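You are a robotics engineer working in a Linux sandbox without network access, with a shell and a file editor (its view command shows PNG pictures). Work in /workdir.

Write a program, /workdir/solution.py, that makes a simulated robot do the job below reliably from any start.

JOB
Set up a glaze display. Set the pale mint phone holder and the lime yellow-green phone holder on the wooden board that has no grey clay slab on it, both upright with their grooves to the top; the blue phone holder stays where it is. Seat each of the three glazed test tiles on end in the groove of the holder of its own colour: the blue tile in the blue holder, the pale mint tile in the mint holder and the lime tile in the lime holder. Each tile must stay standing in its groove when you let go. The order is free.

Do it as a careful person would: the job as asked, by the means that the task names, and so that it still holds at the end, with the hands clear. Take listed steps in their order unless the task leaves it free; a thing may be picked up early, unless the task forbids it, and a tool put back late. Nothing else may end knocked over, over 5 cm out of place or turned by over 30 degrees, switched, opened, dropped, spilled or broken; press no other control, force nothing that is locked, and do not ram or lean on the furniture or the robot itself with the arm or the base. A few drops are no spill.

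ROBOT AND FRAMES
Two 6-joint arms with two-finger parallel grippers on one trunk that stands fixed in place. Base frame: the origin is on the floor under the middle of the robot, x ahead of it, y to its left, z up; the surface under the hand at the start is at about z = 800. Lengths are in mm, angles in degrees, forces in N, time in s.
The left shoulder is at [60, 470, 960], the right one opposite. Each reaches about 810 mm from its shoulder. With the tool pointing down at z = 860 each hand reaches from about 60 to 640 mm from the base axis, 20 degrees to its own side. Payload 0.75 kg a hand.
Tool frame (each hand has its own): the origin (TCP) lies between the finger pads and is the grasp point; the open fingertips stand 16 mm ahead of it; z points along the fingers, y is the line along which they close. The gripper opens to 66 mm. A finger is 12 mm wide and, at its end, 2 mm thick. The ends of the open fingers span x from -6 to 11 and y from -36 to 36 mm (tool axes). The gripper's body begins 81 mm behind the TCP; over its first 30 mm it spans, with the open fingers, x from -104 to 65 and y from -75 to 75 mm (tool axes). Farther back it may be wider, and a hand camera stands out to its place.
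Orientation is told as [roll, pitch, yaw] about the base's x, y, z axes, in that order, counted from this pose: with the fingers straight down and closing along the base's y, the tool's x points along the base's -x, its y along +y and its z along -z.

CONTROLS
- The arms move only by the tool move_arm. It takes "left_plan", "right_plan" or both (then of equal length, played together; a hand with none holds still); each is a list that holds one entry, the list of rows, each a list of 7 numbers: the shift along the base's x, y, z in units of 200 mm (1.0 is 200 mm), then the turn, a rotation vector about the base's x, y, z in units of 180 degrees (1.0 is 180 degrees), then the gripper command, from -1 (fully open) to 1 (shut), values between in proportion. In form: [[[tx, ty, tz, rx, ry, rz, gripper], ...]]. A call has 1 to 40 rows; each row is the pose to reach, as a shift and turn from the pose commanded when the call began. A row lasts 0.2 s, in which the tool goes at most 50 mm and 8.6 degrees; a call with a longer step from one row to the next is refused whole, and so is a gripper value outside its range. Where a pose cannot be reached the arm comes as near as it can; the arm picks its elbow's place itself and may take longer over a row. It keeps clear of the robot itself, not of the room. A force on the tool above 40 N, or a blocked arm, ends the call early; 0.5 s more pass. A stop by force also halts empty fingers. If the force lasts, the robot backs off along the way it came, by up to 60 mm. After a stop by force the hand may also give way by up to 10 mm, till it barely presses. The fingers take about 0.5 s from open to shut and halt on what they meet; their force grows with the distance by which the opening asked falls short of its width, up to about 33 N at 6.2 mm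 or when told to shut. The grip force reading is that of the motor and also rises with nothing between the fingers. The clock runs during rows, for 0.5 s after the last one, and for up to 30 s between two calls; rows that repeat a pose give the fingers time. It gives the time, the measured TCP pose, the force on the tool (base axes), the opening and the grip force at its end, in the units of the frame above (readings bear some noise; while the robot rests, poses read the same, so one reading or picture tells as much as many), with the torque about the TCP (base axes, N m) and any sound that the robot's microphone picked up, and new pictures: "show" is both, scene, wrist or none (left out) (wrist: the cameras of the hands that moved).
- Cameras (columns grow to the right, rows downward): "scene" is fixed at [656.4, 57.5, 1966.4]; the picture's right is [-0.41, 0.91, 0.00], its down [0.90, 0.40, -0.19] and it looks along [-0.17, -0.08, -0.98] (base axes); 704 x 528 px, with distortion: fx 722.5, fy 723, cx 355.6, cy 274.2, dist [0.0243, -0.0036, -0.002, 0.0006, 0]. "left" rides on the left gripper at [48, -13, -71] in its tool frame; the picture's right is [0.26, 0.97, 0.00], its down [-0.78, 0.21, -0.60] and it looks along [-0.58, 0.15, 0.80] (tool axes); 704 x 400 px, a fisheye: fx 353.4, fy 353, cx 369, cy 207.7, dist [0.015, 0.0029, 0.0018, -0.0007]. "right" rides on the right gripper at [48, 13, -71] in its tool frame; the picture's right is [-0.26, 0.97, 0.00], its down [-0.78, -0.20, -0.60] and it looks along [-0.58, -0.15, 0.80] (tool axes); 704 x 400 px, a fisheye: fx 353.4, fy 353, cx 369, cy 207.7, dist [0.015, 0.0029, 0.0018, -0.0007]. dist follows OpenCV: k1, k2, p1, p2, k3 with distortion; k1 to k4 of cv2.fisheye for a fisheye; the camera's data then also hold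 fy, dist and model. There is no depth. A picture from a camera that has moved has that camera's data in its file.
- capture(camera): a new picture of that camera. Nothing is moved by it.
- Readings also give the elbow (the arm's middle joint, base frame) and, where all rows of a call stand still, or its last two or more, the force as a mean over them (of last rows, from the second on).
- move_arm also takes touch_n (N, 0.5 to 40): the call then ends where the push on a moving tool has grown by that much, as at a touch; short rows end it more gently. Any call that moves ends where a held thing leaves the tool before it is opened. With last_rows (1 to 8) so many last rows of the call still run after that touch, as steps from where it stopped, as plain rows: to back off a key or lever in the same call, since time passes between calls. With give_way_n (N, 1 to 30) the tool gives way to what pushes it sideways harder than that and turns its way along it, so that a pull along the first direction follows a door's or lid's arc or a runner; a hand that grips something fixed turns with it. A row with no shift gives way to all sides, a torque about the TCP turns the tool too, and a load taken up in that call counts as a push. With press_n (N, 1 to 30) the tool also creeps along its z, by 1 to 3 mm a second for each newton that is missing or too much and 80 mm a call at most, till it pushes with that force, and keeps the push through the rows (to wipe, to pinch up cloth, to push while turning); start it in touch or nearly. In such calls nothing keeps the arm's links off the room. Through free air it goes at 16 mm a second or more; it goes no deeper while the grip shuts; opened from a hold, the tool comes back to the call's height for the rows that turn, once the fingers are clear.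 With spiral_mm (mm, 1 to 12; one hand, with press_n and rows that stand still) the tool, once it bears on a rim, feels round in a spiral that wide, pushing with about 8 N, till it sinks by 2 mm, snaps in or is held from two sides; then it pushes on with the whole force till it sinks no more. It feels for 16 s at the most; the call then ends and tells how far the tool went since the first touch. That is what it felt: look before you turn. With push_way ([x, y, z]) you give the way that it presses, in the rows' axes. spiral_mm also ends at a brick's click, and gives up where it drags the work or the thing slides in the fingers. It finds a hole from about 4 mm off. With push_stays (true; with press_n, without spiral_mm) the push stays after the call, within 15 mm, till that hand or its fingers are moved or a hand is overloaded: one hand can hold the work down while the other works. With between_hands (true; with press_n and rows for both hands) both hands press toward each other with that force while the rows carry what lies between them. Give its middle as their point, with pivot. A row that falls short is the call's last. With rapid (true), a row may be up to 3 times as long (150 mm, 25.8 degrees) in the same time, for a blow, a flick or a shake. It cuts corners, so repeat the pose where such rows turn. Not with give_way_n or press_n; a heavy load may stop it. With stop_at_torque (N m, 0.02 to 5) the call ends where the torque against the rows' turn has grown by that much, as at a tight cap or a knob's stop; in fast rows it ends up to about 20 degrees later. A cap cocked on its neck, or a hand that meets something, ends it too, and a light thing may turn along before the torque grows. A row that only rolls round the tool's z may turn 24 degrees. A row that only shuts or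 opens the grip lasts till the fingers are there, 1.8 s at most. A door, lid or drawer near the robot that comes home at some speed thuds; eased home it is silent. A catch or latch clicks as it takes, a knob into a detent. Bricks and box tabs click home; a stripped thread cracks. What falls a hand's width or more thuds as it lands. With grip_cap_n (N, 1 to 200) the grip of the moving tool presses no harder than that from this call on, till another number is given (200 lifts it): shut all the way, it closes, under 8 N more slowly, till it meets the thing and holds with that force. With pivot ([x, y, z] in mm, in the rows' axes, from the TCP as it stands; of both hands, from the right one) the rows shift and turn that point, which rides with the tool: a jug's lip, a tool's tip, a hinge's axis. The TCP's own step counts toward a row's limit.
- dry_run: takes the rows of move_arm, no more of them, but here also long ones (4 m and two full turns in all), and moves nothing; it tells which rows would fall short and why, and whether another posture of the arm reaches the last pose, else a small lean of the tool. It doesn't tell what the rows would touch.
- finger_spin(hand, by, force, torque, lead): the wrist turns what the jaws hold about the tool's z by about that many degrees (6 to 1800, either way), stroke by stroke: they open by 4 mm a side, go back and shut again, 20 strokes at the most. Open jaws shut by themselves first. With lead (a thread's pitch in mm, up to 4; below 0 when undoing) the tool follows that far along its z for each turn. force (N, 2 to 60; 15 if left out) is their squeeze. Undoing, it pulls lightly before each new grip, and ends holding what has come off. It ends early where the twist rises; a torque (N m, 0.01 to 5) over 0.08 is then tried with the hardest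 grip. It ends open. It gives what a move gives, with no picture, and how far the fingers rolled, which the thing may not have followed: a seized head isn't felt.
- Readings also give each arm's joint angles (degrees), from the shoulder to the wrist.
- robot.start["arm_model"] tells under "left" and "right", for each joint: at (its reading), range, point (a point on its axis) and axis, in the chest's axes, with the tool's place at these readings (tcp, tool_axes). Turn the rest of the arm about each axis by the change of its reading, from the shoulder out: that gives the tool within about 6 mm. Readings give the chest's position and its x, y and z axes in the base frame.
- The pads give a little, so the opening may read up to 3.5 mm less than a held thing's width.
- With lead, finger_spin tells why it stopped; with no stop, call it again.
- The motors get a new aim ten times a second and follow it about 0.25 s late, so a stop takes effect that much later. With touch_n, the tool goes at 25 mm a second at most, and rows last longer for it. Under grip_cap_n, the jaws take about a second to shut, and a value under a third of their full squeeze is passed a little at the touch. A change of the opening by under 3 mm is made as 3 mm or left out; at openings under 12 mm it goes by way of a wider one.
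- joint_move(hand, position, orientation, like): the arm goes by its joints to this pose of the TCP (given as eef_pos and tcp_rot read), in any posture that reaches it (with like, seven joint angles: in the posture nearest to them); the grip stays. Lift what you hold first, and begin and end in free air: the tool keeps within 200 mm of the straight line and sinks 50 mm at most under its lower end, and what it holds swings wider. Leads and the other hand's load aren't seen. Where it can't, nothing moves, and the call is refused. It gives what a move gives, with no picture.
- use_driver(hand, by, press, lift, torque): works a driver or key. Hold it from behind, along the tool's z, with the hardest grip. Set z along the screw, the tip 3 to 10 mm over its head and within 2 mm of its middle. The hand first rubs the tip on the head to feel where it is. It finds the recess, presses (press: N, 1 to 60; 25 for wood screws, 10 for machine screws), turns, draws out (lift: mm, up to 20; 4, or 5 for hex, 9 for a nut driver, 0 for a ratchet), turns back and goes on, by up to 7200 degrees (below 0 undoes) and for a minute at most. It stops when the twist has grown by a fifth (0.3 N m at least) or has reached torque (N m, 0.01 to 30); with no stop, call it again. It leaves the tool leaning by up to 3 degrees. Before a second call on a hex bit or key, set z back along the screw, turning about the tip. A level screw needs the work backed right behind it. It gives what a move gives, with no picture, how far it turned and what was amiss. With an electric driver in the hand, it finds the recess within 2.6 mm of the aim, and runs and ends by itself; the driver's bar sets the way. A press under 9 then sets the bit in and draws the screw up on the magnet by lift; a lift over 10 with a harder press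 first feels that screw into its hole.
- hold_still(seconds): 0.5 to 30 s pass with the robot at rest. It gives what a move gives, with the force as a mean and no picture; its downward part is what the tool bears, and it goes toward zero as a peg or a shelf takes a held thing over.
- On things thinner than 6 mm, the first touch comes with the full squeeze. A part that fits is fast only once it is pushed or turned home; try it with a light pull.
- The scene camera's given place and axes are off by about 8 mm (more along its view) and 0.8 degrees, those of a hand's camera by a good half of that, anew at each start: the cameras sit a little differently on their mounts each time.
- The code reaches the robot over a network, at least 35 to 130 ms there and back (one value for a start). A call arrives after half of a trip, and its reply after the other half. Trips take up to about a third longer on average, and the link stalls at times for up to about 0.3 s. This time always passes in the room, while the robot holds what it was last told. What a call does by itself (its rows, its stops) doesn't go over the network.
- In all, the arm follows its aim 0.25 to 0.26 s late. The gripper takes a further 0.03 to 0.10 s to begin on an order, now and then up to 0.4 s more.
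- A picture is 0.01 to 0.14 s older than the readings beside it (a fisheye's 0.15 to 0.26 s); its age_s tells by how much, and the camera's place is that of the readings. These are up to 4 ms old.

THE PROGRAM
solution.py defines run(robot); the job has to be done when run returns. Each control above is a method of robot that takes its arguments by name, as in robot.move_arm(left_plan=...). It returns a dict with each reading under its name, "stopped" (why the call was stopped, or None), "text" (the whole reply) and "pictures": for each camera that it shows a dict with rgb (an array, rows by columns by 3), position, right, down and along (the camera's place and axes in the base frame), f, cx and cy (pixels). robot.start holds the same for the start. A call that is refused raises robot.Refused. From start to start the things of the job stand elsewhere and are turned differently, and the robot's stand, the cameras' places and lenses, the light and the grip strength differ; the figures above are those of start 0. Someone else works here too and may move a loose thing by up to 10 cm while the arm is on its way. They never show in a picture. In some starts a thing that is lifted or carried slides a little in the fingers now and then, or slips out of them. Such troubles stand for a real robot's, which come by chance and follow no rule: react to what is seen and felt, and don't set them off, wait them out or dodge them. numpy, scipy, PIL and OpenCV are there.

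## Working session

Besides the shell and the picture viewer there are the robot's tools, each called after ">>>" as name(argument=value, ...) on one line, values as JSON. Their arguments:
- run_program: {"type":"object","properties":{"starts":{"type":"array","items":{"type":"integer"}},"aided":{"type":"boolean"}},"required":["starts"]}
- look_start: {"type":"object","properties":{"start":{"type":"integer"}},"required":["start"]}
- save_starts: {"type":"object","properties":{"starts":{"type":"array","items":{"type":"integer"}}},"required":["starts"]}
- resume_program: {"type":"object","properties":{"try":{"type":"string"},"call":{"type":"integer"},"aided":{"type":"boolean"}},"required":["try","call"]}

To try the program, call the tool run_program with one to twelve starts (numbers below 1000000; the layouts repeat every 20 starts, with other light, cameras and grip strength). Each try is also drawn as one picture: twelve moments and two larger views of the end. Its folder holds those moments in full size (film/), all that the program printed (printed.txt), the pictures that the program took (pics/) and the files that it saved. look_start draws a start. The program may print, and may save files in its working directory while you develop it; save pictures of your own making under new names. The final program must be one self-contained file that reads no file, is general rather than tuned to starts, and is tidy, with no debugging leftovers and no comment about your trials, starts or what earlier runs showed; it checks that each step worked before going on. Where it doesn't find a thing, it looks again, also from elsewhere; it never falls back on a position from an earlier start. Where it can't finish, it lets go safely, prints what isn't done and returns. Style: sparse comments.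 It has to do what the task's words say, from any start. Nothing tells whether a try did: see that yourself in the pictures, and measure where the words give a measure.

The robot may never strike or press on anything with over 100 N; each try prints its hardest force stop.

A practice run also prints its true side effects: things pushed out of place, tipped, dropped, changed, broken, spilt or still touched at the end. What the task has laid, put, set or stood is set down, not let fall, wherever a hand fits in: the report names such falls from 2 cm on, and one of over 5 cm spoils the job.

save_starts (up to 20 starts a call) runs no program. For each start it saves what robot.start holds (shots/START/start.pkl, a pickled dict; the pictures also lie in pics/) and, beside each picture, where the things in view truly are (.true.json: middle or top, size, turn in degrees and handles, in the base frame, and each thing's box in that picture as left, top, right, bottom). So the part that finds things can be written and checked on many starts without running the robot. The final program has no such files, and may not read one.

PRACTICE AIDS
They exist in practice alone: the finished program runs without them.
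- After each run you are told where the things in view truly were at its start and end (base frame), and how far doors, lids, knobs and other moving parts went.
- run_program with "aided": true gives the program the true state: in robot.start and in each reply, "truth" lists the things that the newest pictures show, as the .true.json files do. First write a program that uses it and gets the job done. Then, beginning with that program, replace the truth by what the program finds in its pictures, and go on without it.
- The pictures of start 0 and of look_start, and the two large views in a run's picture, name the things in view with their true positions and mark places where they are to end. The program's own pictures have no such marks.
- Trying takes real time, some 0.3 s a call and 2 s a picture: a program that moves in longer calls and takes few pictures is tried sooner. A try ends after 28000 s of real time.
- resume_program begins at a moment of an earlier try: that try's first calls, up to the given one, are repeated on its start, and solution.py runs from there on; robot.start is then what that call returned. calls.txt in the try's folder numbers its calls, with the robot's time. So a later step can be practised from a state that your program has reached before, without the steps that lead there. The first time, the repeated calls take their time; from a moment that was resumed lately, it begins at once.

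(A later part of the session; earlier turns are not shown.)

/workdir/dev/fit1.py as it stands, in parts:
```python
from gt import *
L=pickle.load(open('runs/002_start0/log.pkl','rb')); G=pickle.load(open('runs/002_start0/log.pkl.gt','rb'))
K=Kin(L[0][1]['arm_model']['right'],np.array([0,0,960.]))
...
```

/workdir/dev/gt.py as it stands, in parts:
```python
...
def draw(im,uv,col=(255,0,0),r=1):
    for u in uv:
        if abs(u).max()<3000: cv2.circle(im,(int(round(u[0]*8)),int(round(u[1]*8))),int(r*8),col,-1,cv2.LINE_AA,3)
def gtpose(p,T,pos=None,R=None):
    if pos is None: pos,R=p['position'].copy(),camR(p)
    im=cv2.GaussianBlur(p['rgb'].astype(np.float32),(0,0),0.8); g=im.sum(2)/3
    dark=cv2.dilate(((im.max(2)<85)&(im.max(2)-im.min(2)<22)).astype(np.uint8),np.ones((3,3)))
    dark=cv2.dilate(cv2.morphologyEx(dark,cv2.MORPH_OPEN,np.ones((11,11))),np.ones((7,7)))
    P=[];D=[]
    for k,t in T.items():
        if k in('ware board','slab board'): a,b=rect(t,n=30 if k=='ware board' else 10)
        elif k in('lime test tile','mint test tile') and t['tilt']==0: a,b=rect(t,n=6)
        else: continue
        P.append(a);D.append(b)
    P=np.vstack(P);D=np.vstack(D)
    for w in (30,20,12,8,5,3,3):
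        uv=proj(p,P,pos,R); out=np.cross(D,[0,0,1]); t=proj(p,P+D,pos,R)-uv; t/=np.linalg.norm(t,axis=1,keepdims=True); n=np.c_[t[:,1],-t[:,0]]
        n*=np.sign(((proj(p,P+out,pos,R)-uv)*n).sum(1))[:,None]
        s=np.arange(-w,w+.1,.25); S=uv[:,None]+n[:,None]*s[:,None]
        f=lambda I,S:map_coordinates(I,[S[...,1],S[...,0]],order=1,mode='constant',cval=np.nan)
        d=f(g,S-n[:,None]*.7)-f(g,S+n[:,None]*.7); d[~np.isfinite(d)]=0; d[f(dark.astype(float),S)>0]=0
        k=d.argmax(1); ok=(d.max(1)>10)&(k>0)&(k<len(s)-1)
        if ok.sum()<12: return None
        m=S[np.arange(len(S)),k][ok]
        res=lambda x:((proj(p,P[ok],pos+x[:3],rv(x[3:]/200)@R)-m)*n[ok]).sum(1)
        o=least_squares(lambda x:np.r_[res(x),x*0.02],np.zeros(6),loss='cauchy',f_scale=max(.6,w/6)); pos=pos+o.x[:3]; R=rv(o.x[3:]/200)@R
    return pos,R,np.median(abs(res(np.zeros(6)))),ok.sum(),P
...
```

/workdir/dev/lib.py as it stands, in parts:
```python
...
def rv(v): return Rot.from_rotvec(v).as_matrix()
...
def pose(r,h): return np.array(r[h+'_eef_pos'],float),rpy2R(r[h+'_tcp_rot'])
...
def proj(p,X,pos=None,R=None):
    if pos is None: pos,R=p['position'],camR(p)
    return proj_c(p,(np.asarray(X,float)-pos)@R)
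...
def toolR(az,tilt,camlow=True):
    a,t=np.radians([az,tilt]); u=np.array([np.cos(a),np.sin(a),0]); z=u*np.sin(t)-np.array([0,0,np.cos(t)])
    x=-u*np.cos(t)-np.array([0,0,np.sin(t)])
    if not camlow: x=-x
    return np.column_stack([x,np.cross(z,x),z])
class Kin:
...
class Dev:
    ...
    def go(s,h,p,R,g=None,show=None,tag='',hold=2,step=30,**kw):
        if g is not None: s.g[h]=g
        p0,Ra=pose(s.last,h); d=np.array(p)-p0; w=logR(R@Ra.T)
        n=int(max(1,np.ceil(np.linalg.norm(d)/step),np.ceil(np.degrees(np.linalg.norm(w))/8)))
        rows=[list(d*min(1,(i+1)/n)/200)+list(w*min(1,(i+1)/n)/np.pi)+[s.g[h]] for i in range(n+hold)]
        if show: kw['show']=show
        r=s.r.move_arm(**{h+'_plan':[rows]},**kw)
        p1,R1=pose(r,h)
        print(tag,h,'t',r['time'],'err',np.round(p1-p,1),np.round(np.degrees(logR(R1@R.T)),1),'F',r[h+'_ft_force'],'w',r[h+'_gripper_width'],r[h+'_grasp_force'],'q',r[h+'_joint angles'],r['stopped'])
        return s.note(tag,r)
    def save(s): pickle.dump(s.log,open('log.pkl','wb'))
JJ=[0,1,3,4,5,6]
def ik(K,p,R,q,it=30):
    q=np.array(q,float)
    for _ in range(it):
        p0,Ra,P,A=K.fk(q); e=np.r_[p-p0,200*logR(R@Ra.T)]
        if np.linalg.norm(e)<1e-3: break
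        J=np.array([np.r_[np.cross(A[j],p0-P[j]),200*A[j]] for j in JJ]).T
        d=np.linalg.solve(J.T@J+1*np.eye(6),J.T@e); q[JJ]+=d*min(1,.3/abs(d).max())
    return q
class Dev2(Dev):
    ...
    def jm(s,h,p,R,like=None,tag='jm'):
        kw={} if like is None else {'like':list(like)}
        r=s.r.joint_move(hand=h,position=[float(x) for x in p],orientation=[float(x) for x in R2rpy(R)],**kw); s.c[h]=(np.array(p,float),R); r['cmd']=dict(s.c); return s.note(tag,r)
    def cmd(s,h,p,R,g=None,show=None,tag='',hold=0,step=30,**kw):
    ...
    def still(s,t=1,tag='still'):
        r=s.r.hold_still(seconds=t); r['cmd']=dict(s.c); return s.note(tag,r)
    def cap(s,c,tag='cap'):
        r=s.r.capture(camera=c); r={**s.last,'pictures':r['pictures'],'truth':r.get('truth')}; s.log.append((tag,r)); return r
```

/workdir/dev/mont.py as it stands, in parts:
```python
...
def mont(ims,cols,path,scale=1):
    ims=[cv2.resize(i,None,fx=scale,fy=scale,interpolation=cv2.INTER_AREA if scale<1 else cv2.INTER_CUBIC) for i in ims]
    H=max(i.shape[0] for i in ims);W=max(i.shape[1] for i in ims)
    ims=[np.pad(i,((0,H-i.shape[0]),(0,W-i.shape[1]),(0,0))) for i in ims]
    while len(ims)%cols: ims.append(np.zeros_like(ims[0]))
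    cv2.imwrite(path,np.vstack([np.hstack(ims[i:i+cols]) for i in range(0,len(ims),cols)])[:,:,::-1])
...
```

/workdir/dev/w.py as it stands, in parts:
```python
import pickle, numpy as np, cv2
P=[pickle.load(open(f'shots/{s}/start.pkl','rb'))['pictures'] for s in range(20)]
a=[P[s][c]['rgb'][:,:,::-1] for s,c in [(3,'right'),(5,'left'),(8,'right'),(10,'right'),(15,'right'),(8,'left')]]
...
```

```bash
cd /workdir; cat > dev/dyn.py <<'E'
from gt import *
L=pickle.load(open(sys.argv[1],'rb'))
K=Kin(L[0][1]['arm_model']['right'],np.array([0,0,960.]))
np.set_printoptions(suppress=True,linewidth=200)
for i,(t,r) in enumerate(L):
    if 'cmd' not in r or t=='cap' or i>122: continue
    if t[:2]=='ax' and i%2: continue
    p,R=r['cmd']['right']; q=np.radians(r['right_joint angles']); qc=ik(K,p,R,q); tp,tR=pose(r,'right')
    print(i,t,r['time'],np.round(tp-p,1),np.round(np.degrees(q-qc)[JJ],1),np.round(r['right_ft_force']).astype(int))
E
python3 dev/dyn.py runs/003_start0/log.pkl
python3 - <<'E'
import sys; sys.path.insert(0,'dev')
from lib import *; from mont import *
L=pickle.load(open('runs/003_start0/log.pkl','rb'))
a=[(i,c,p['rgb']) for i,(t,r) in enumerate(L) if t=='cap' for c,p in r['pictures'].items()]
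print([(i,c) for i,c,_ in a])
mont([lab(x[2],x[0]) for x in [a[0],a[2],a[4],a[6],a[9],a[7]]],2,'view/a.png')
E
```

```text
1 jm 1.3 [-1.4  1.   0.4] [ 0.2  0.  -0.1  0.1  0.4  0.3] [2 3 6]
2 still 2.9 [-1.   0.4 -1.5] [0.1 0.1 0.1 0.1 0.1 0.1] [2 2 6]
3 still 5.5 [-1.3  0.  -2. ] [ 0.1  0.2  0.2  0.1 -0.   0.1] [1 0 6]
4 ax2 2 6.3 [-1.4  0.  -4.2] [ 0.1  0.3  0.4  0.1 -0.4  0.1] [-2 -1  1]
6 ax2 2 7.9 [-3.3 -1.3 -8.1] [ 0.1  0.6  0.8  0.1 -0.2  0.1] [-11  -6  -4]
8 ax2 2 9.6 [ -3.3  -1.3 -10. ] [-0.   0.8  0.8  0.1 -0.2  0. ] [-11  -6  -5]
10 ax2 -2 11.2 [-3.3 -1.6 -8.8] [-0.   0.8  0.5  0.1  0.2  0. ] [-2  0 -1]
12 ax2 -2 12.9 [-1.5 -0.5 -4.7] [-0.   0.6  0.   0.1  0.3  0. ] [1 2 4]
14 ax2 -2 14.5 [-0.1  0.3 -1.8] [-0.   0.3 -0.2  0.1  0.2  0. ] [5 2 7]
16 ax2 -2 16.1 [ 0.2  0.4 -0.2] [-0.   0.2 -0.3  0.1  0.2  0. ] [2 2 7]
18 ax2 -2 17.8 [-0.8 -0.2 -0.2] [-0.   0.   0.   0.1  0.2  0. ] [4 2 6]
20 ax2 2 19.4 [-0.7 -0.1 -3. ] [-0.   0.2  0.2  0.1 -0.2  0. ] [-6 -3  1]
22 ax2 2 21.0 [-2.5 -1.  -7.1] [-0.   0.6  0.6  0.1 -0.3  0. ] [-7 -4 -3]
24 still 23.4 [-3.  -1.6 -8.7] [-0.   0.7  0.8  0.1 -0.2  0. ] [-9 -5 -4]
25 still 27.0 [-2.6 -1.5 -8.4] [-0.   0.7  0.6  0.1 -0.2  0. ] [-5 -3 -2]
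26 ax0 2 27.8 [-4.2 -1.  -7.4] [ 0.1  0.4  0.9  0.1 -0.3  0.2] [-13  -8  -4]
28 ax0 2 29.4 [-3.6 -0.5 -6. ] [ 0.2  0.2  0.8  0.1 -0.4  0.1] [-16  -8  -2]
30 ax0 2 31.1 [-4.6 -0.6 -5.5] [ 0.2  0.1  1.   0.1 -0.3  0.2] [-16  -9  -3]
32 ax0 -2 32.7 [-2.1 -1.1 -5.9] [-0.   0.4  0.6  0.1 -0.2  0. ] [-8 -5 -1]
34 ax0 -2 34.4 [ 1.4 -1.3 -6.5] [-0.3  1.  -0.3  0.1  0.1 -0.3] [8 4 3]
36 ax0 -2 36.1 [  0.5  -1.8 -11.1] [-0.3  1.6 -0.2  0.1  0.1 -0.2] [12  7  2]
38 ax0 -2 37.7 [  0.   -1.7 -15.4] [-0.3  2.2 -0.1  0.1  0.  -0.2] [16  9  0]
40 ax0 -2 39.4 [ -0.4  -1.4 -16.1] [-0.2  2.3 -0.1  0.1  0.1 -0.1] [17 10  0]
42 ax0 2 41.0 [ -2.2  -1.6 -16.2] [-0.1  2.   0.3  0.1 -0.1 -0. ] [ 5  3 -4]
44 ax0 2 42.6 [ -4.3  -1.3 -14.2] [ 0.1  1.4  0.8  0.1 -0.2  0.2] [-8 -3 -7]
46 still 45.1 [ -4.5  -1.3 -12.3] [ 0.1  1.1  0.9  0.1 -0.3  0.2] [-7 -4 -5]
47 still 48.7 [ -3.5  -1.  -11.4] [ 0.1  1.1  0.7  0.1 -0.2  0.1] [-5 -3 -4]
48 ax1 2 49.5 [ -3.6  -3.2 -11.2] [-0.2  0.9  0.9  0.1 -0.2 -0.1] [-7 -5 -5]
50 ax1 2 51.1 [-3.4 -3.7 -9.1] [-0.2  0.6  1.   0.1 -0.3 -0.1] [-10  -8  -5]
52 ax1 2 52.8 [-2.4 -3.3 -5.8] [-0.3  0.2  0.9  0.1 -0.3 -0.1] [-15 -10  -4]
54 ax1 -2 54.4 [-3.1 -1.  -5.5] [ 0.1  0.3  0.7  0.1 -0.3  0.1] [-13  -8  -2]
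56 ax1 -2 56.0 [-1.4  0.9 -5.6] [ 0.2  0.7  0.1  0.1 -0.1  0.2] [5 6 4]
58 ax1 -2 57.7 [-0.6  0.8 -7.1] [ 0.1  1.  -0.2  0.1  0.1  0.2] [7 5 3]
60 ax1 -2 59.3 [ -1.4   0.3 -10.2] [ 0.1  1.4 -0.   0.1  0.1  0.2] [11  8  2]
62 ax1 -2 60.9 [ -1.2   0.6 -11.8] [ 0.1  1.8 -0.2  0.1  0.2  0.1] [13  9  1]
64 ax1 2 62.5 [ -1.2  -1.9 -13.1] [-0.2  1.7  0.1  0.1  0.1 -0.1] [12  7  1]
66 ax1 2 64.2 [ -2.3  -3.4 -12.5] [-0.3  1.3  0.6  0.1 -0.1 -0.2] [-8 -6 -5]
68 still 66.6 [ -2.8  -3.3 -11.6] [-0.2  1.1  0.8  0.1 -0.2 -0.2] [-6 -4 -5]
69 still 70.2 [ -2.1  -2.5 -11. ] [-0.2  1.1  0.6  0.1 -0.2 -0.2] [-4 -3 -3]
70 z40 71.2 [ -3.1  -2.8 -20.4] [-0.1  2.1  1.1  0.1 -0.3 -0.2] [-1 -1 -8]
71 still 72.3 [ -3.2  -2.6 -19.6] [-0.1  2.   1.   0.1 -0.2 -0.2] [ 0 -1 -8]
72 still 73.9 [ -2.7  -2.5 -18.9] [-0.1  2.   0.9  0.1 -0.2 -0.2] [ 1  2 -8]
73 still 77.5 [ -2.3  -2.  -17.3] [-0.1  1.9  0.8  0.1 -0.1 -0.2] [ 3  1 -6]
74 z-40 78.5 [-0.5 -1.2  0.9] [-0.1 -0.1 -0.   0.1  0.4 -0.2] [3 2 7]
75 still 79.6 [-0.6 -1.4 -0.5] [-0.1  0.   0.2  0.1  0.1 -0.2] [3 2 6]
76 still 81.2 [-0.8 -1.5 -1. ] [-0.1  0.   0.3  0.1  0.1 -0.2] [2 1 6]
77 still 84.8 [-1.2 -1.7 -1.9] [-0.1  0.   0.4  0.1  0.1 -0.2] [0 0 5]
78 z-20 85.7 [-0.2 -1.3  0.6] [-0.1 -0.1 -0.1  0.1  0.3 -0.2] [3 2 7]
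79 still 86.8 [-0.2 -1.2 -0.4] [-0.1  0.   0.   0.1  0.2 -0.2] [3 1 6]
80 still 88.5 [-0.4 -1.5 -1.1] [-0.1  0.   0.1  0.1  0.1 -0.2] [2 1 4]
81 still 92.1 [-0.7 -1.8 -2. ] [-0.1  0.1  0.2  0.1  0.1 -0.2] [-1  0  4]
82 z20 93.0 [ -3.8  -2.9 -15.7] [-0.1  1.6  0.9  0.1 -0.3 -0.1] [-6 -5 -6]
83 still 94.1 [ -3.3  -2.7 -15.2] [-0.1  1.5  0.8  0.1 -0.2 -0.1] [-5 -4 -7]
84 still 95.7 [ -3.   -2.4 -14.7] [-0.1  1.5  0.7  0.1 -0.2 -0.1] [-4 -1 -6]
85 still 99.3 [ -2.7  -1.8 -13.6] [-0.   1.5  0.6  0.1 -0.2 -0.1] [-1 -2 -6]
86 jm 101.2 [-4.9 -1.6 -9.9] [ 0.1  0.3  1.  -0.4  0.1 -0.3] [-18 -10   0]
87 still 102.8 [-4.4 -1.3 -9.3] [ 0.1  0.3  0.9 -0.3  0.  -0.3] [-17 -10   1]
90 pl[0, 0, -20] 104.3 [-1.4  0.2 -3.2] [ 0.1  0.3  0.  -0.2  0.1 -0. ] [4 2 6]
91 still 105.9 [-1.6  0.  -3.9] [ 0.1  0.3  0.1 -0.2  0.1 -0. ] [3 2 5]
92 pl[0, 0, -20] 107.1 [-1.5 -0.7 -4. ] [ 0.   0.2  0.3 -0.1  0.1 -0.4] [3 2 6]
93 still 108.7 [-1.7 -1.1 -4.8] [ 0.   0.3  0.3 -0.1 -0.  -0.4] [1 2 4]
94 pl[0, 5, 0] 109.9 [-2.5 -4.4 -9. ] [-0.2  0.3  1.1  0.1  0.  -0.5] [-18 -12   2]
95 still 111.5 [-2.2 -4.1 -8.7] [-0.2  0.3  1.   0.1  0.  -0.5] [-14 -10   2]
96 pl[0, 5, 0] 112.7 [-1.8 -3.9 -9.1] [-0.2  0.3  0.9  0.   0.1 -0.3] [-18 -13   2]
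97 still 114.3 [-1.6 -3.5 -8.9] [-0.2  0.4  0.8  0.   0.  -0.3] [-15 -10   4]
98 pl[0, -5, 0] 115.5 [ -1.5  -0.4 -10.2] [ 0.1  0.9  0.1 -0.2 -0.1 -0.1] [9 6 2]
99 still 117.1 [ -1.6  -0.6 -10.6] [ 0.1  1.   0.1 -0.2 -0.1 -0.1] [3 3 2]
100 pl[0, -5, 0] 118.3 [ -1.9  -0.1 -15.2] [ 0.1  1.4  0.1 -0.2 -0.1 -0.1] [11  8  1]
101 still 120.0 [ -2.1  -0.4 -15.5] [ 0.1  1.4  0.2 -0.2 -0.1 -0.1] [10  6  1]
102 pl[5, 0, 0] 121.2 [ -4.2  -1.3 -12.1] [ 0.1  0.6  1.   0.  -0.3 -0.4] [-17  -9  -1]
103 still 122.8 [ -3.8  -1.2 -11.7] [ 0.1  0.6  0.9  0.  -0.3 -0.4] [-16  -8   0]
104 pl[5, 0, 0] 124.0 [-3.6 -1.6 -8.1] [ 0.1  0.1  1.1  0.  -0.4 -0.4] [-19 -11   0]
105 still 125.6 [-3.3 -1.5 -7.9] [ 0.1  0.1  1.   0.  -0.4 -0.4] [-18  -9   0]
106 pl[-5, 0, 0] 126.8 [  0.   -2.8 -12.1] [-0.2  1.   0.2 -0.2  0.  -0.2] [10  5  3]
107 still 128.4 [ -0.3  -2.8 -12.5] [-0.2  1.   0.3 -0.2 -0.1 -0.2] [9 2 3]
108 pl[-5, 0, 0] 129.6 [ -0.7  -2.7 -19.7] [-0.2  1.9  0.1 -0.2  0.1 -0.1] [16  9  0]
109 still 131.2 [ -1.   -2.7 -19.8] [-0.2  1.8  0.2 -0.2 -0.  -0.1] [15  8 -2]
110 pl[0, 0, -5] 132.6 [ -0.2  -2.3 -14.3] [-0.2  1.4 -0.  -0.3 -0.   0. ] [12  6  1]
111 still 134.2 [ -0.5  -2.3 -14.7] [-0.2  1.4  0.1 -0.3 -0.   0. ] [10  5  2]
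112 pl[0, 0, -5] 135.4 [  0.1  -2.  -10.1] [-0.2  1.   0.  -0.2  0.   0. ] [9 5 4]
113 still 137.0 [ -0.2  -2.1 -10.6] [-0.2  1.   0.  -0.2  0.   0. ] [7 4 2]
114 pl[0, 0, 10] 138.2 [ -2.   -2.9 -21.9] [-0.1  1.8  0.6  0.  -0.4 -0.4] [-3 -1 -4]
115 still 139.8 [ -1.9  -2.7 -21.4] [-0.1  1.8  0.6  0.  -0.4 -0.4] [-1 -1 -4]
116 pl[0, 0, 10] 141.0 [ -3.5  -3.5 -31. ] [-0.1  2.5  0.8  0.1 -0.4 -0.3] [-4 -3 -8]
117 still 142.6 [ -3.   -3.1 -30.1] [-0.1  2.5  0.7  0.1 -0.4 -0.3] [-1 -1 -7]
120  144.3 [  1.7   2.8 -25.1] [ 0.2  2.7 -0.1  0.1 -0.5 -0.4] [19 12 -1]
121 jm 146.0 [-0.1 -3.  -7.5] [-0.3  0.2  1.   0.4 -0.4  0. ] [-13 -18  -5]
122 still 147.6 [-0.3 -2.4 -6.6] [-0.2  0.3  0.6  0.2 -0.1  0. ] [-15 -19  -6]
[(88, 'right'), (89, 'scene'), (118, 'right'), (119, 'scene'), (125, 'left'), (126, 'right'), (129, 'left'), (130, 'right'), (131, 'scene'), (134, 'left'), (135, 'right'), (136, 'scene')]
```

View /workdir/view/a.png

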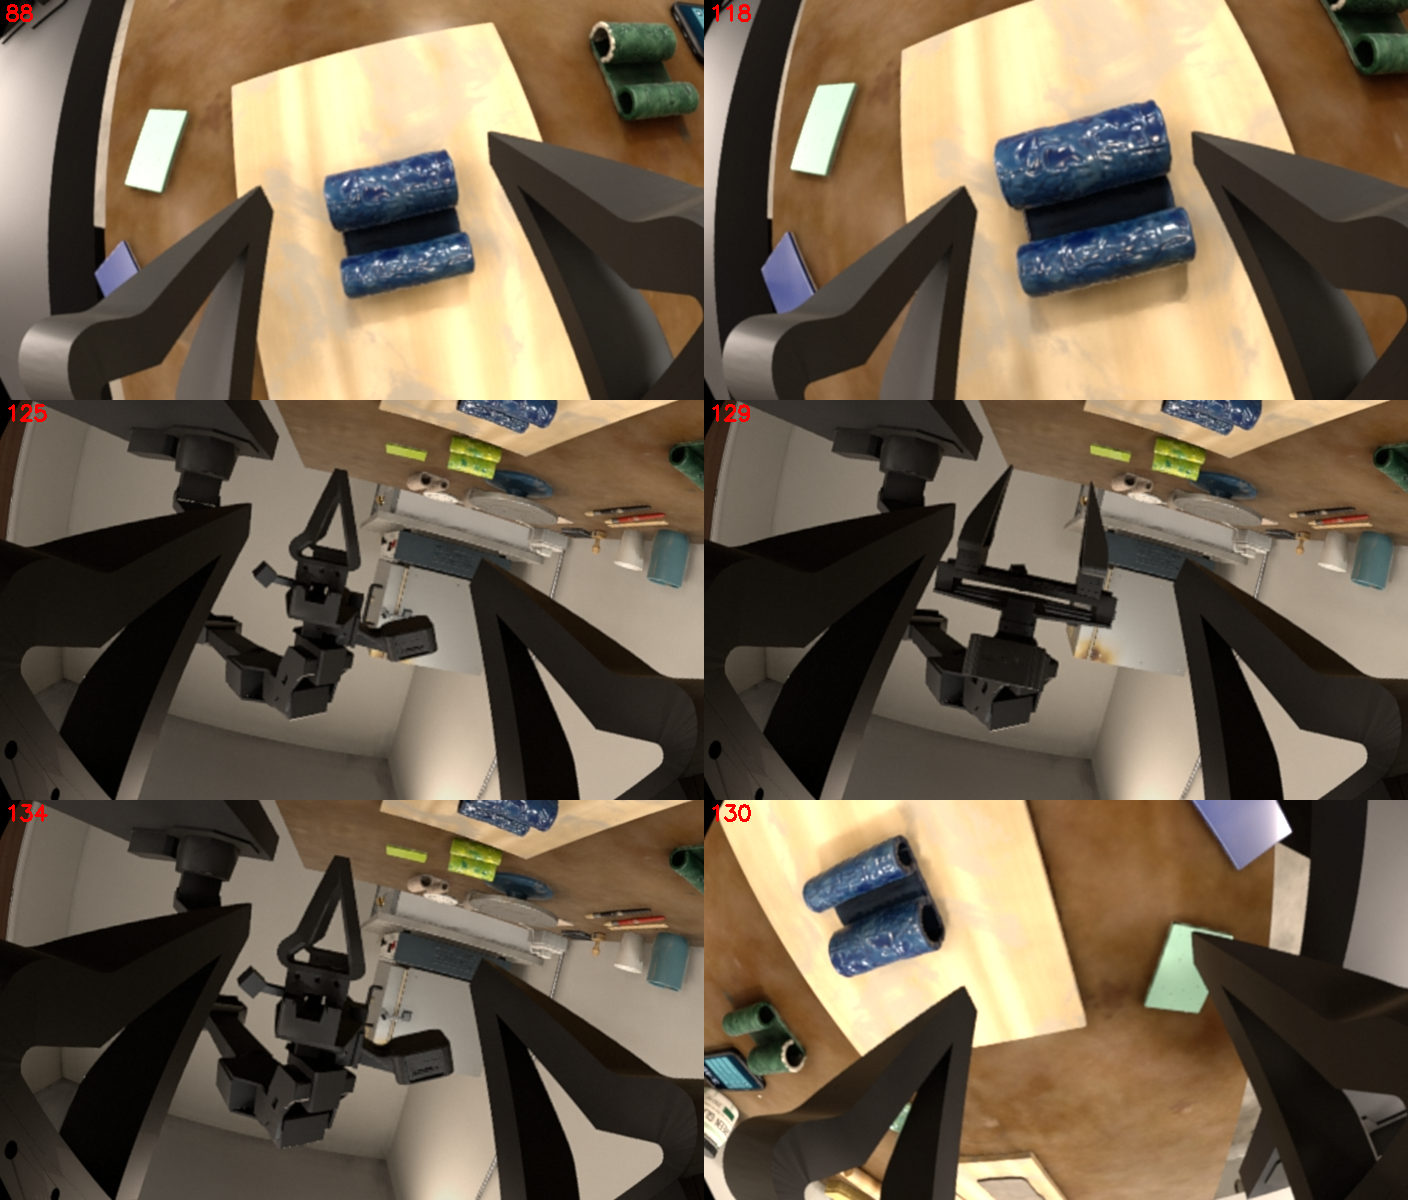

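```bash
cd /workdir; cat > dev/e3.py <<'E'
def run(robot):
    D=Dev2(robot)
    try:
        D.jm('right',[380,-200,960],toolR(20,60)); D.still(1)
        D.jm('left',[380,400,960],toolR(-10,60)); D.still(1)
        for g in (-1,-0.5,0,0.5,1,-1):
            robot.move_arm(left_plan=[[[0,0,0,0,0,0,g]]*4],right_plan=[[[0,0,0,0,0,0,g]]*4]); D.still(.5); D.cap('left','fing'); D.cap('right','fing')
        def view(h,c,az,tilt,d,cl=True):
            R=toolR(az,tilt,cl); al=R@np.array([-.577,-.152 if h=='right' else .152,.802]); cam=np.array(c)-al*d
            cam[2]+=15
            p=cam-R@np.array([48,13 if h=='right' else -13,-70])
            try:
                D.jm(h,p+[0,0,50],R); D.cmd(h,p,R,hold=3); D.cap(h,'view'); print(h,c,az,tilt,np.round(p)); D.cmd(h,p+[0,0,70],R)
            except robot.Refused as e: print(h,c,az,tilt,'refused',str(e)[:100])
        T={t['name']:t for t in robot.start['truth'] if 'centre' in t}
        for h,n in (('right','lime green phone holder'),('right','blue phone holder'),('left','mint phone holder')):
            t=T[n]; c=t['centre']; sh=np.array([60,470 if h=='left' else -470]); rad=np.degrees(np.arctan2(c[1]-sh[1],c[0]-sh[0]))
            if n[0]=='m': D.jm('right',[300,-300,1000],toolR(20,0))
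            for k in range(4):
                az=t['yaw']+90*k
                if abs((az-rad+180)%360-180)<80:
                    view(h,c,az,30,190); view(h,c,az,10,190); view(h,c,az+25,20,190); view(h,c,az,40,170,False)
    finally:
        D.save()
E
cat dev/lib.py dev/e3.py > solution.py
```

```text
(no output)
```

>>> run_program(starts=[1], aided=true)

```text
start 1: the program ran to its end; ended at 140 s after 119 calls; force stops 0; side effects: none; picture: runs/004_start1/film.png
truly, at the start (base frame, mm): mint phone holder middle [606.0, 252.0, 820.0], turned 103.0 degrees; ware board top [500.0, 0.0, 812.0], turned -90.0 degrees; lime green phone holder middle [525.0, -280.0, 820.0], turned 92.0 degrees; blue test tile middle [328.0, -46.0, 803.0], turned 7.0 degrees; blue phone holder groove top [500.0, 0.0, 817.0], turned -90.0 degrees; mint test tile middle [411.0, 238.0, 803.0], turned -92.0 degrees; mint phone holder groove top [604.0, 260.0, 806.0], turned 103.0 degrees; lime test tile middle [265.0, -241.0, 803.0], turned 83.0 degrees; lime green phone holder groove top [525.0, -273.0, 805.0], turned 92.0 degrees; needle tool middle [400.0, 784.0, 805.0], turned -90.0 degrees; blue phone holder middle [500.0, 5.0, 830.0], turned -90.0 degrees; ware board middle [500.0, 0.0, 806.0], turned -90.0 degrees; clay lump middle [587.0, 798.0, 821.0]; clay slab middle [570.0, 530.0, 815.0]; slab board middle [615.0, 530.0, 806.0], turned -90.0 degrees
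truly, at the end (base frame, mm): mint phone holder middle [606.0, 252.0, 820.0], turned 103.0 degrees; ware board top [500.0, 0.0, 812.0], turned -90.0 degrees; lime green phone holder middle [525.0, -280.0, 820.0], turned 92.0 degrees; blue test tile middle [328.0, -46.0, 803.0], turned 7.0 degrees; blue phone holder groove top [500.0, 0.0, 817.0], turned -90.0 degrees; mint test tile middle [411.0, 238.0, 803.0], turned -92.0 degrees; mint phone holder groove top [604.0, 260.0, 806.0], turned 103.0 degrees; lime test tile middle [265.0, -241.0, 803.0], turned 83.0 degrees; lime green phone holder groove top [525.0, -273.0, 805.0], turned 92.0 degrees; dark green phone holder middle [729.0, 86.0, 817.0], turned -93.0 degrees; clay slab middle [570.0, 530.0, 815.0]; slab guide stick middle [680.0, 522.0, 815.0], turned -90.0 degrees; slab board middle [615.0, 530.0, 806.0], turned -90.0 degrees; blue phone holder middle [500.0, 5.0, 830.0], turned -90.0 degrees; slab guide stick middle [708.0, 530.0, 815.0], turned -91.0 degrees; ware board middle [500.0, 0.0, 806.0], turned -90.0 degrees
truly, parts that move: banding wheel turns from 0 (shut) to 360 (open) degrees: 0 at the start, 0 to 0 on the way, 0 at the end
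right [525.0, -280.0, 820.0] 92.0 30 [ 512. -375.  876.]
right [525.0, -280.0, 820.0] 92.0 10 [ 512. -356.  905.]
right [525.0, -280.0, 820.0] 117.0 20 [ 550. -364.  891.]
right [525.0, -280.0, 820.0] 92.0 40 [ 538. -284.  918.]
right [525.0, -280.0, 820.0] 362.0 30 [ 430. -267.  876.]
right [525.0, -280.0, 820.0] 362.0 10 [ 449. -267.  905.]
right [525.0, -280.0, 820.0] 387.0 20 [ 441. -305.  891.]
right [525.0, -280.0, 820.0] 362.0 40 [ 521. -293.  918.]
right [500.0, 5.0, 830.0] 0.0 30 [405.  21. 886.]
right [500.0, 5.0, 830.0] 0.0 10 refused it found no way there; nothing moved
right [500.0, 5.0, 830.0] 25.0 20 [415. -17. 901.]
right [500.0, 5.0, 830.0] 0.0 40 [496.  -8. 928.]
right [500.0, 5.0, 830.0] 90.0 30 [484. -90. 886.]
right [500.0, 5.0, 830.0] 90.0 10 [484. -70. 915.]
right [500.0, 5.0, 830.0] 115.0 20 refused it found no way there; nothing moved
right [500.0, 5.0, 830.0] 90.0 40 [513.   1. 928.]
left [606.0, 252.0, 820.0] 283.0 30 [569. 341. 876.]
left [606.0, 252.0, 820.0] 283.0 10 [574. 322. 905.]
left [606.0, 252.0, 820.0] 308.0 20 [540. 310. 891.]
left [606.0, 252.0, 820.0] 283.0 40 [618. 259. 918.]
left [606.0, 252.0, 820.0] 373.0 30 [517. 215. 876.]
left [606.0, 252.0, 820.0] 373.0 10 [536. 220. 905.]
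left [606.0, 252.0, 820.0] 398.0 20 [548. 186. 891.]
left [606.0, 252.0, 820.0] 373.0 40 [599. 264. 918.]
```

```bash
cd /workdir; python3 - <<'E'
import sys; sys.path.insert(0,'dev')
from lib import *; from mont import *
L=pickle.load(open('runs/004_start1/log.pkl','rb'))
f=[(i,p['rgb']) for i,(t,r) in enumerate(L) if t=='fing' for c,p in r['pictures'].items()]
g=lambda im:(255*(im/255.)**0.55).astype(np.uint8)
mont([lab(g(x[1]),x[0]) for x in f[:6]],2,'view/a.png')
v=[(i,p['rgb']) for i,(t,r) in enumerate(L) if t=='view' for c,p in r['pictures'].items()]
mont([lab(x[1][70:330,230:500],x[0]) for x in v],6,'view/b.png')
E
```

```text
(no output)
```

View /workdir/view/a.png

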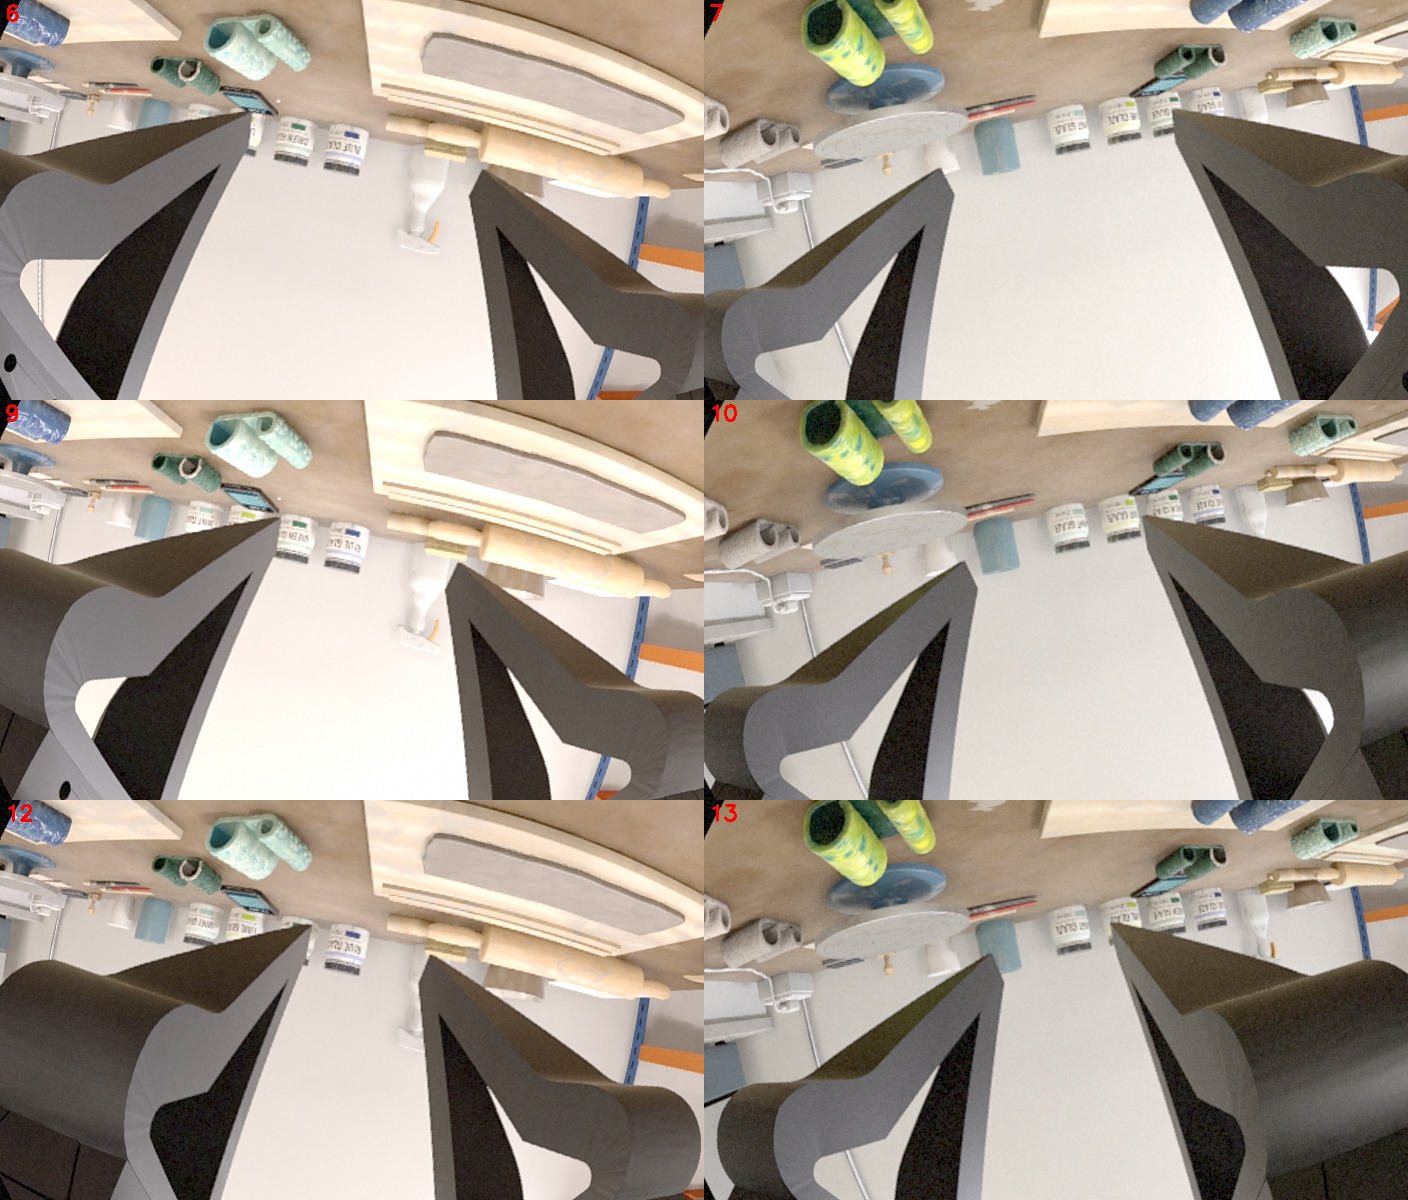

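View /workdir/view/b.png

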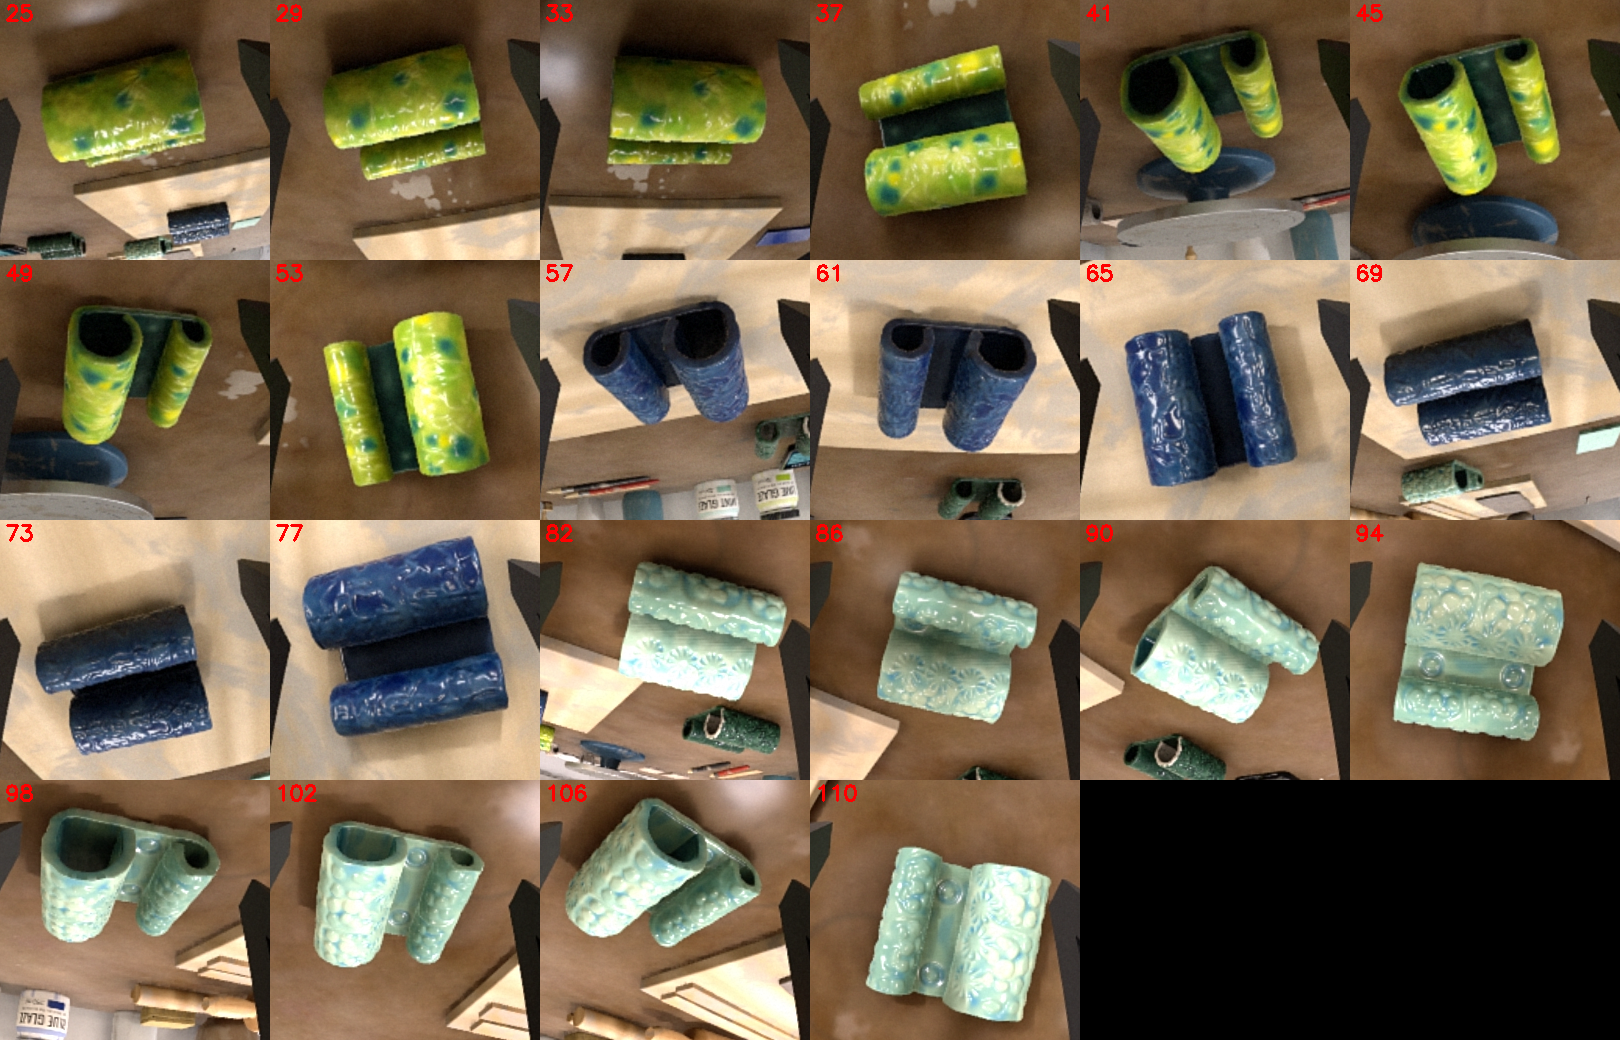

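```bash
cd /workdir; cat > dev/fing.py <<'E'
from gt import *
np.set_printoptions(suppress=True,linewidth=200,precision=2)
def nominal(h):
    s=1 if h=='right' else -1
    al=np.array([-.577,-.1525*s,.8023]); ri=np.array([-.2555*s,.9668,0]); al/=np.linalg.norm(al); ri-=al*(ri@al); ri/=np.linalg.norm(ri)
    return np.array([48,12.75*s,-70.5]),np.column_stack([ri,np.cross(al,ri),al])
views=[]
for s in range(20):
    st=pickle.load(open(f'shots/{s}/start.pkl','rb'))
    for h in('left','right'): views.append(((s,h),st['pictures'][h],st[h+'_gripper_width']))
for run,s in(('runs/002_start0',0),('runs/004_start1',1)):
    for t,r in pickle.load(open(run+'/log.pkl','rb')):
        if t=='fing':
            for h,p in r['pictures'].items():
                if r[h+'_gripper_width']>10: views.append(((s,h),p,r[h+'_gripper_width']))
keys=sorted({v[0] for v in views})
G=np.array([-3,0,16, 5,0,16, 5,1.5,16, -13,0,-40, 20,14,-25.])
def segs(G,w):
    A,B,B2,C,D=G.reshape(5,3); P=[];T=[];O=[]
    for sg in(1,-1):
        f=lambda X:np.array([X[0],sg*(X[1]+w/2),X[2]]); mid=f(np.array([4,3,-10.]))
        for a,b,ss in((A,C,np.linspace(.03,1,14)),(A,B,np.linspace(.2,.8,4)),(B2,D,np.linspace(.05,.9,14))):
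            for s in ss: P.append(f(a+(b-a)*s)); T.append(f(b)-f(a)); O.append(mid)
    T=np.array(T); return np.array(P),T/np.linalg.norm(T,axis=1,keepdims=True),np.array(O)
def mount(h,m):
    c,R=nominal(h); return c+m[:3],rv(np.radians(m[3:]))@R
def assoc(p,h,w,G,m,W):
    P,T,O=segs(G,w); c,R=mount(h,m); uv=proj(p,P,c,R); t=proj(p,P+T*.1,c,R)-uv; t/=np.linalg.norm(t,axis=1,keepdims=True); n=np.c_[t[:,1],-t[:,0]]
    n*=np.sign(((uv-proj(p,O,c,R))*n).sum(1))[:,None]
    im=p['rgb'].astype(np.float32); g=np.log(cv2.GaussianBlur(im[...,0]*.7+im[...,1]*.3,(0,0),.8)+25)
    s=np.arange(-W,W+.1,.25); S=uv[:,None]+n[:,None]*s[:,None]
    f=lambda I,S:map_coordinates(I,[S[...,1],S[...,0]],order=1,mode='constant',cval=np.nan)
    g2=np.exp(g)
    d=f(g2,S+n[:,None])-f(g2,S-n[:,None]); d[~np.isfinite(d)]=0; d[~(f(g2,S-n[:,None]*3)<95)]=0
    k=d.argmax(1); ok=(d.max(1)>14)&(k>0)&(k<len(s)-1)
    return S[np.arange(len(S)),k],n,ok
M={k:np.zeros(6) for k in keys}
def res1(v,a,G,m):
    (s,h),p,w=v; c,R=mount(h,m); return ((proj(p,segs(G,w)[0],c,R)-a[0])*a[1]).sum(1)[a[2]]
for W in(40,30,20,12,8,5,3,3,3):
    As=[assoc(v[1],v[0][1],v[2],G,M[v[0]],W) for v in views]
    for it in range(3):
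        n=15+6*len(keys); H=np.zeros((n,n)); b=np.zeros(n); E=[]
        for v,a in zip(views,As):
            j=15+6*keys.index(v[0]); idx=np.r_[:15,j:j+6]; x=np.r_[G,M[v[0]]]; f=lambda x:res1(v,a,x[:15],x[15:]); r=f(x)
            J=np.array([(f(x+1e-3*e)-r)/1e-3 for e in np.eye(21)]).T; wt=1/(1+(r/max(.7,W/6))**2)/max(.7,W/6)**2
            H[np.ix_(idx,idx)]+=J.T@(J*wt[:,None]); b[idx]-=J.T@(r*wt); E.append(r)
        pw=np.r_[np.zeros(15),np.tile([1/9,1/9,1/9,1/.09,1/.09,1/.09],len(keys))]; x=np.r_[G,np.concatenate([M[k] for k in keys])]
        H+=np.diag(pw); b-=pw*x; H[:15,:15]+=np.eye(15)*.3
        for i in(11,14): H[i,i]+=1e6
        for i,j in((2,5),(2,8),(3,6),(1,4)): 
            e=np.zeros(n); e[i]=1;e[j]=-1; H+=np.outer(e,e)*1e3; b-=e*(e@x)*1e3
        x=x+np.linalg.solve(H,b); G=x[:15]
        for i,k in enumerate(keys): M[k]=x[15+6*i:21+6*i]
    print(W,np.median(abs(np.concatenate(E))),len(np.concatenate(E)),G)
A=np.array([M[k] for k in keys]); print(A.std(0),A[0::2].mean(0),A[1::2].mean(0)); print(A[:8]); print([round(float(np.median(abs(e))),2) for e in E])
pickle.dump((G,M),open('dev/fing.pkl','wb'))
ims=[]
for v in [views[i] for i in(5,12,-5,-8)]:
    im=(255*(v[1]['rgb']/255.)**.6).astype(np.uint8); draw(im,proj(v[1],segs(G,v[2])[0],*mount(v[0][1],M[v[0]]))); ims.append(im)
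mont(ims,2,'view/a.png')
E
python3 dev/fing.py
```

```text
40 1.0168210967810944 3402 [ -1.84   0.11  15.8    7.72   0.1   15.8    7.72   5.97  15.8  -20.65   4.98 -40.    17.75  19.3  -25.  ]
30 0.5312885159240038 3432 [ -1.88   0.26  17.12   7.44   0.26  17.12   7.44   3.8   17.12 -22.16   5.84 -40.    16.86  20.11 -25.  ]
20 0.3941568974248558 3361 [ -1.94   0.33  17.37   7.81   0.33  17.37   7.81   2.68  17.37 -22.44   5.97 -40.    16.72  20.41 -25.  ]
12 0.2655706350390033 3281 [ -1.91   0.31  17.38   7.97   0.32  17.38   7.97   2.4   17.38 -22.29   5.89 -40.    16.72  20.34 -25.  ]
8 0.21471258973238225 3207 [ -1.71   0.17  17.03   8.23   0.18  17.03   8.23   2.08  17.03 -21.96   5.71 -40.    16.74  20.15 -25.  ]
5 0.18982479419615364 3125 [ -1.59   0.1   16.84   8.35   0.11  16.84   8.35   1.99  16.84 -21.73   5.59 -40.    16.77  20.04 -25.  ]
3 0.215820200426442 3068 [ -1.56   0.09  16.76   8.39   0.1   16.76   8.39   1.93  16.76 -21.73   5.6  -40.    16.77  20.01 -25.  ]
3 0.22610012000776084 3070 [ -1.55   0.08  16.71   8.41   0.09  16.71   8.41   1.91  16.71 -21.76   5.61 -40.    16.76  20.02 -25.  ]
3 0.22876836412312468 3070 [ -1.56   0.09  16.73   8.4    0.1   16.73   8.4    1.92  16.73 -21.71   5.59 -40.    16.77  20.   -25.  ]
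[4.09 2.82 4.17 0.26 0.26 0.3 ] [-0.61  0.47  0.24 -0.14  0.   -0.05] [ 0.61  0.57 -0.23 -0.04 -0.    0.  ]
[[-1.92  1.71 -0.27 -0.32 -0.22  0.14]
 [ 4.65 -2.06  1.6  -0.72  0.43 -0.12]
 [-1.02  1.05  0.96 -0.04  0.53 -0.55]
 [-2.59  3.86  1.79 -0.05  0.17  0.09]
 [ 0.8  -4.45 -6.95  0.15  0.14 -0.1 ]
 [ 2.73 -1.8  -5.12  0.35 -0.35  0.27]
 [ 2.81  1.85  3.29  0.   -0.27 -0.39]
 [ 3.08 -5.13 -1.03 -0.07 -0.13  0.34]]
[0.17, 0.25, 0.23, 0.24, 0.24, 0.2, 0.07, 0.24, 0.12, 0.22, 0.22, 0.21, 0.2, 0.18, 0.25, 0.24, 0.24, 0.22, 0.23, 0.23, 0.19, 0.12, 0.22, 0.24, 0.12, 0.06, 0.22, 0.06, 0.06, 0.23, 0.22, 0.21, 0.23, 0.17, 0.23, 0.23, 0.22, 0.22, 0.18, 0.03, 0.03, 0.25, 0.24, 0.26, 0.25, 0.23, 0.23, 0.23, 0.25, 0.25, 0.25, 0.25, 0.25, 0.23, 0.24]
```

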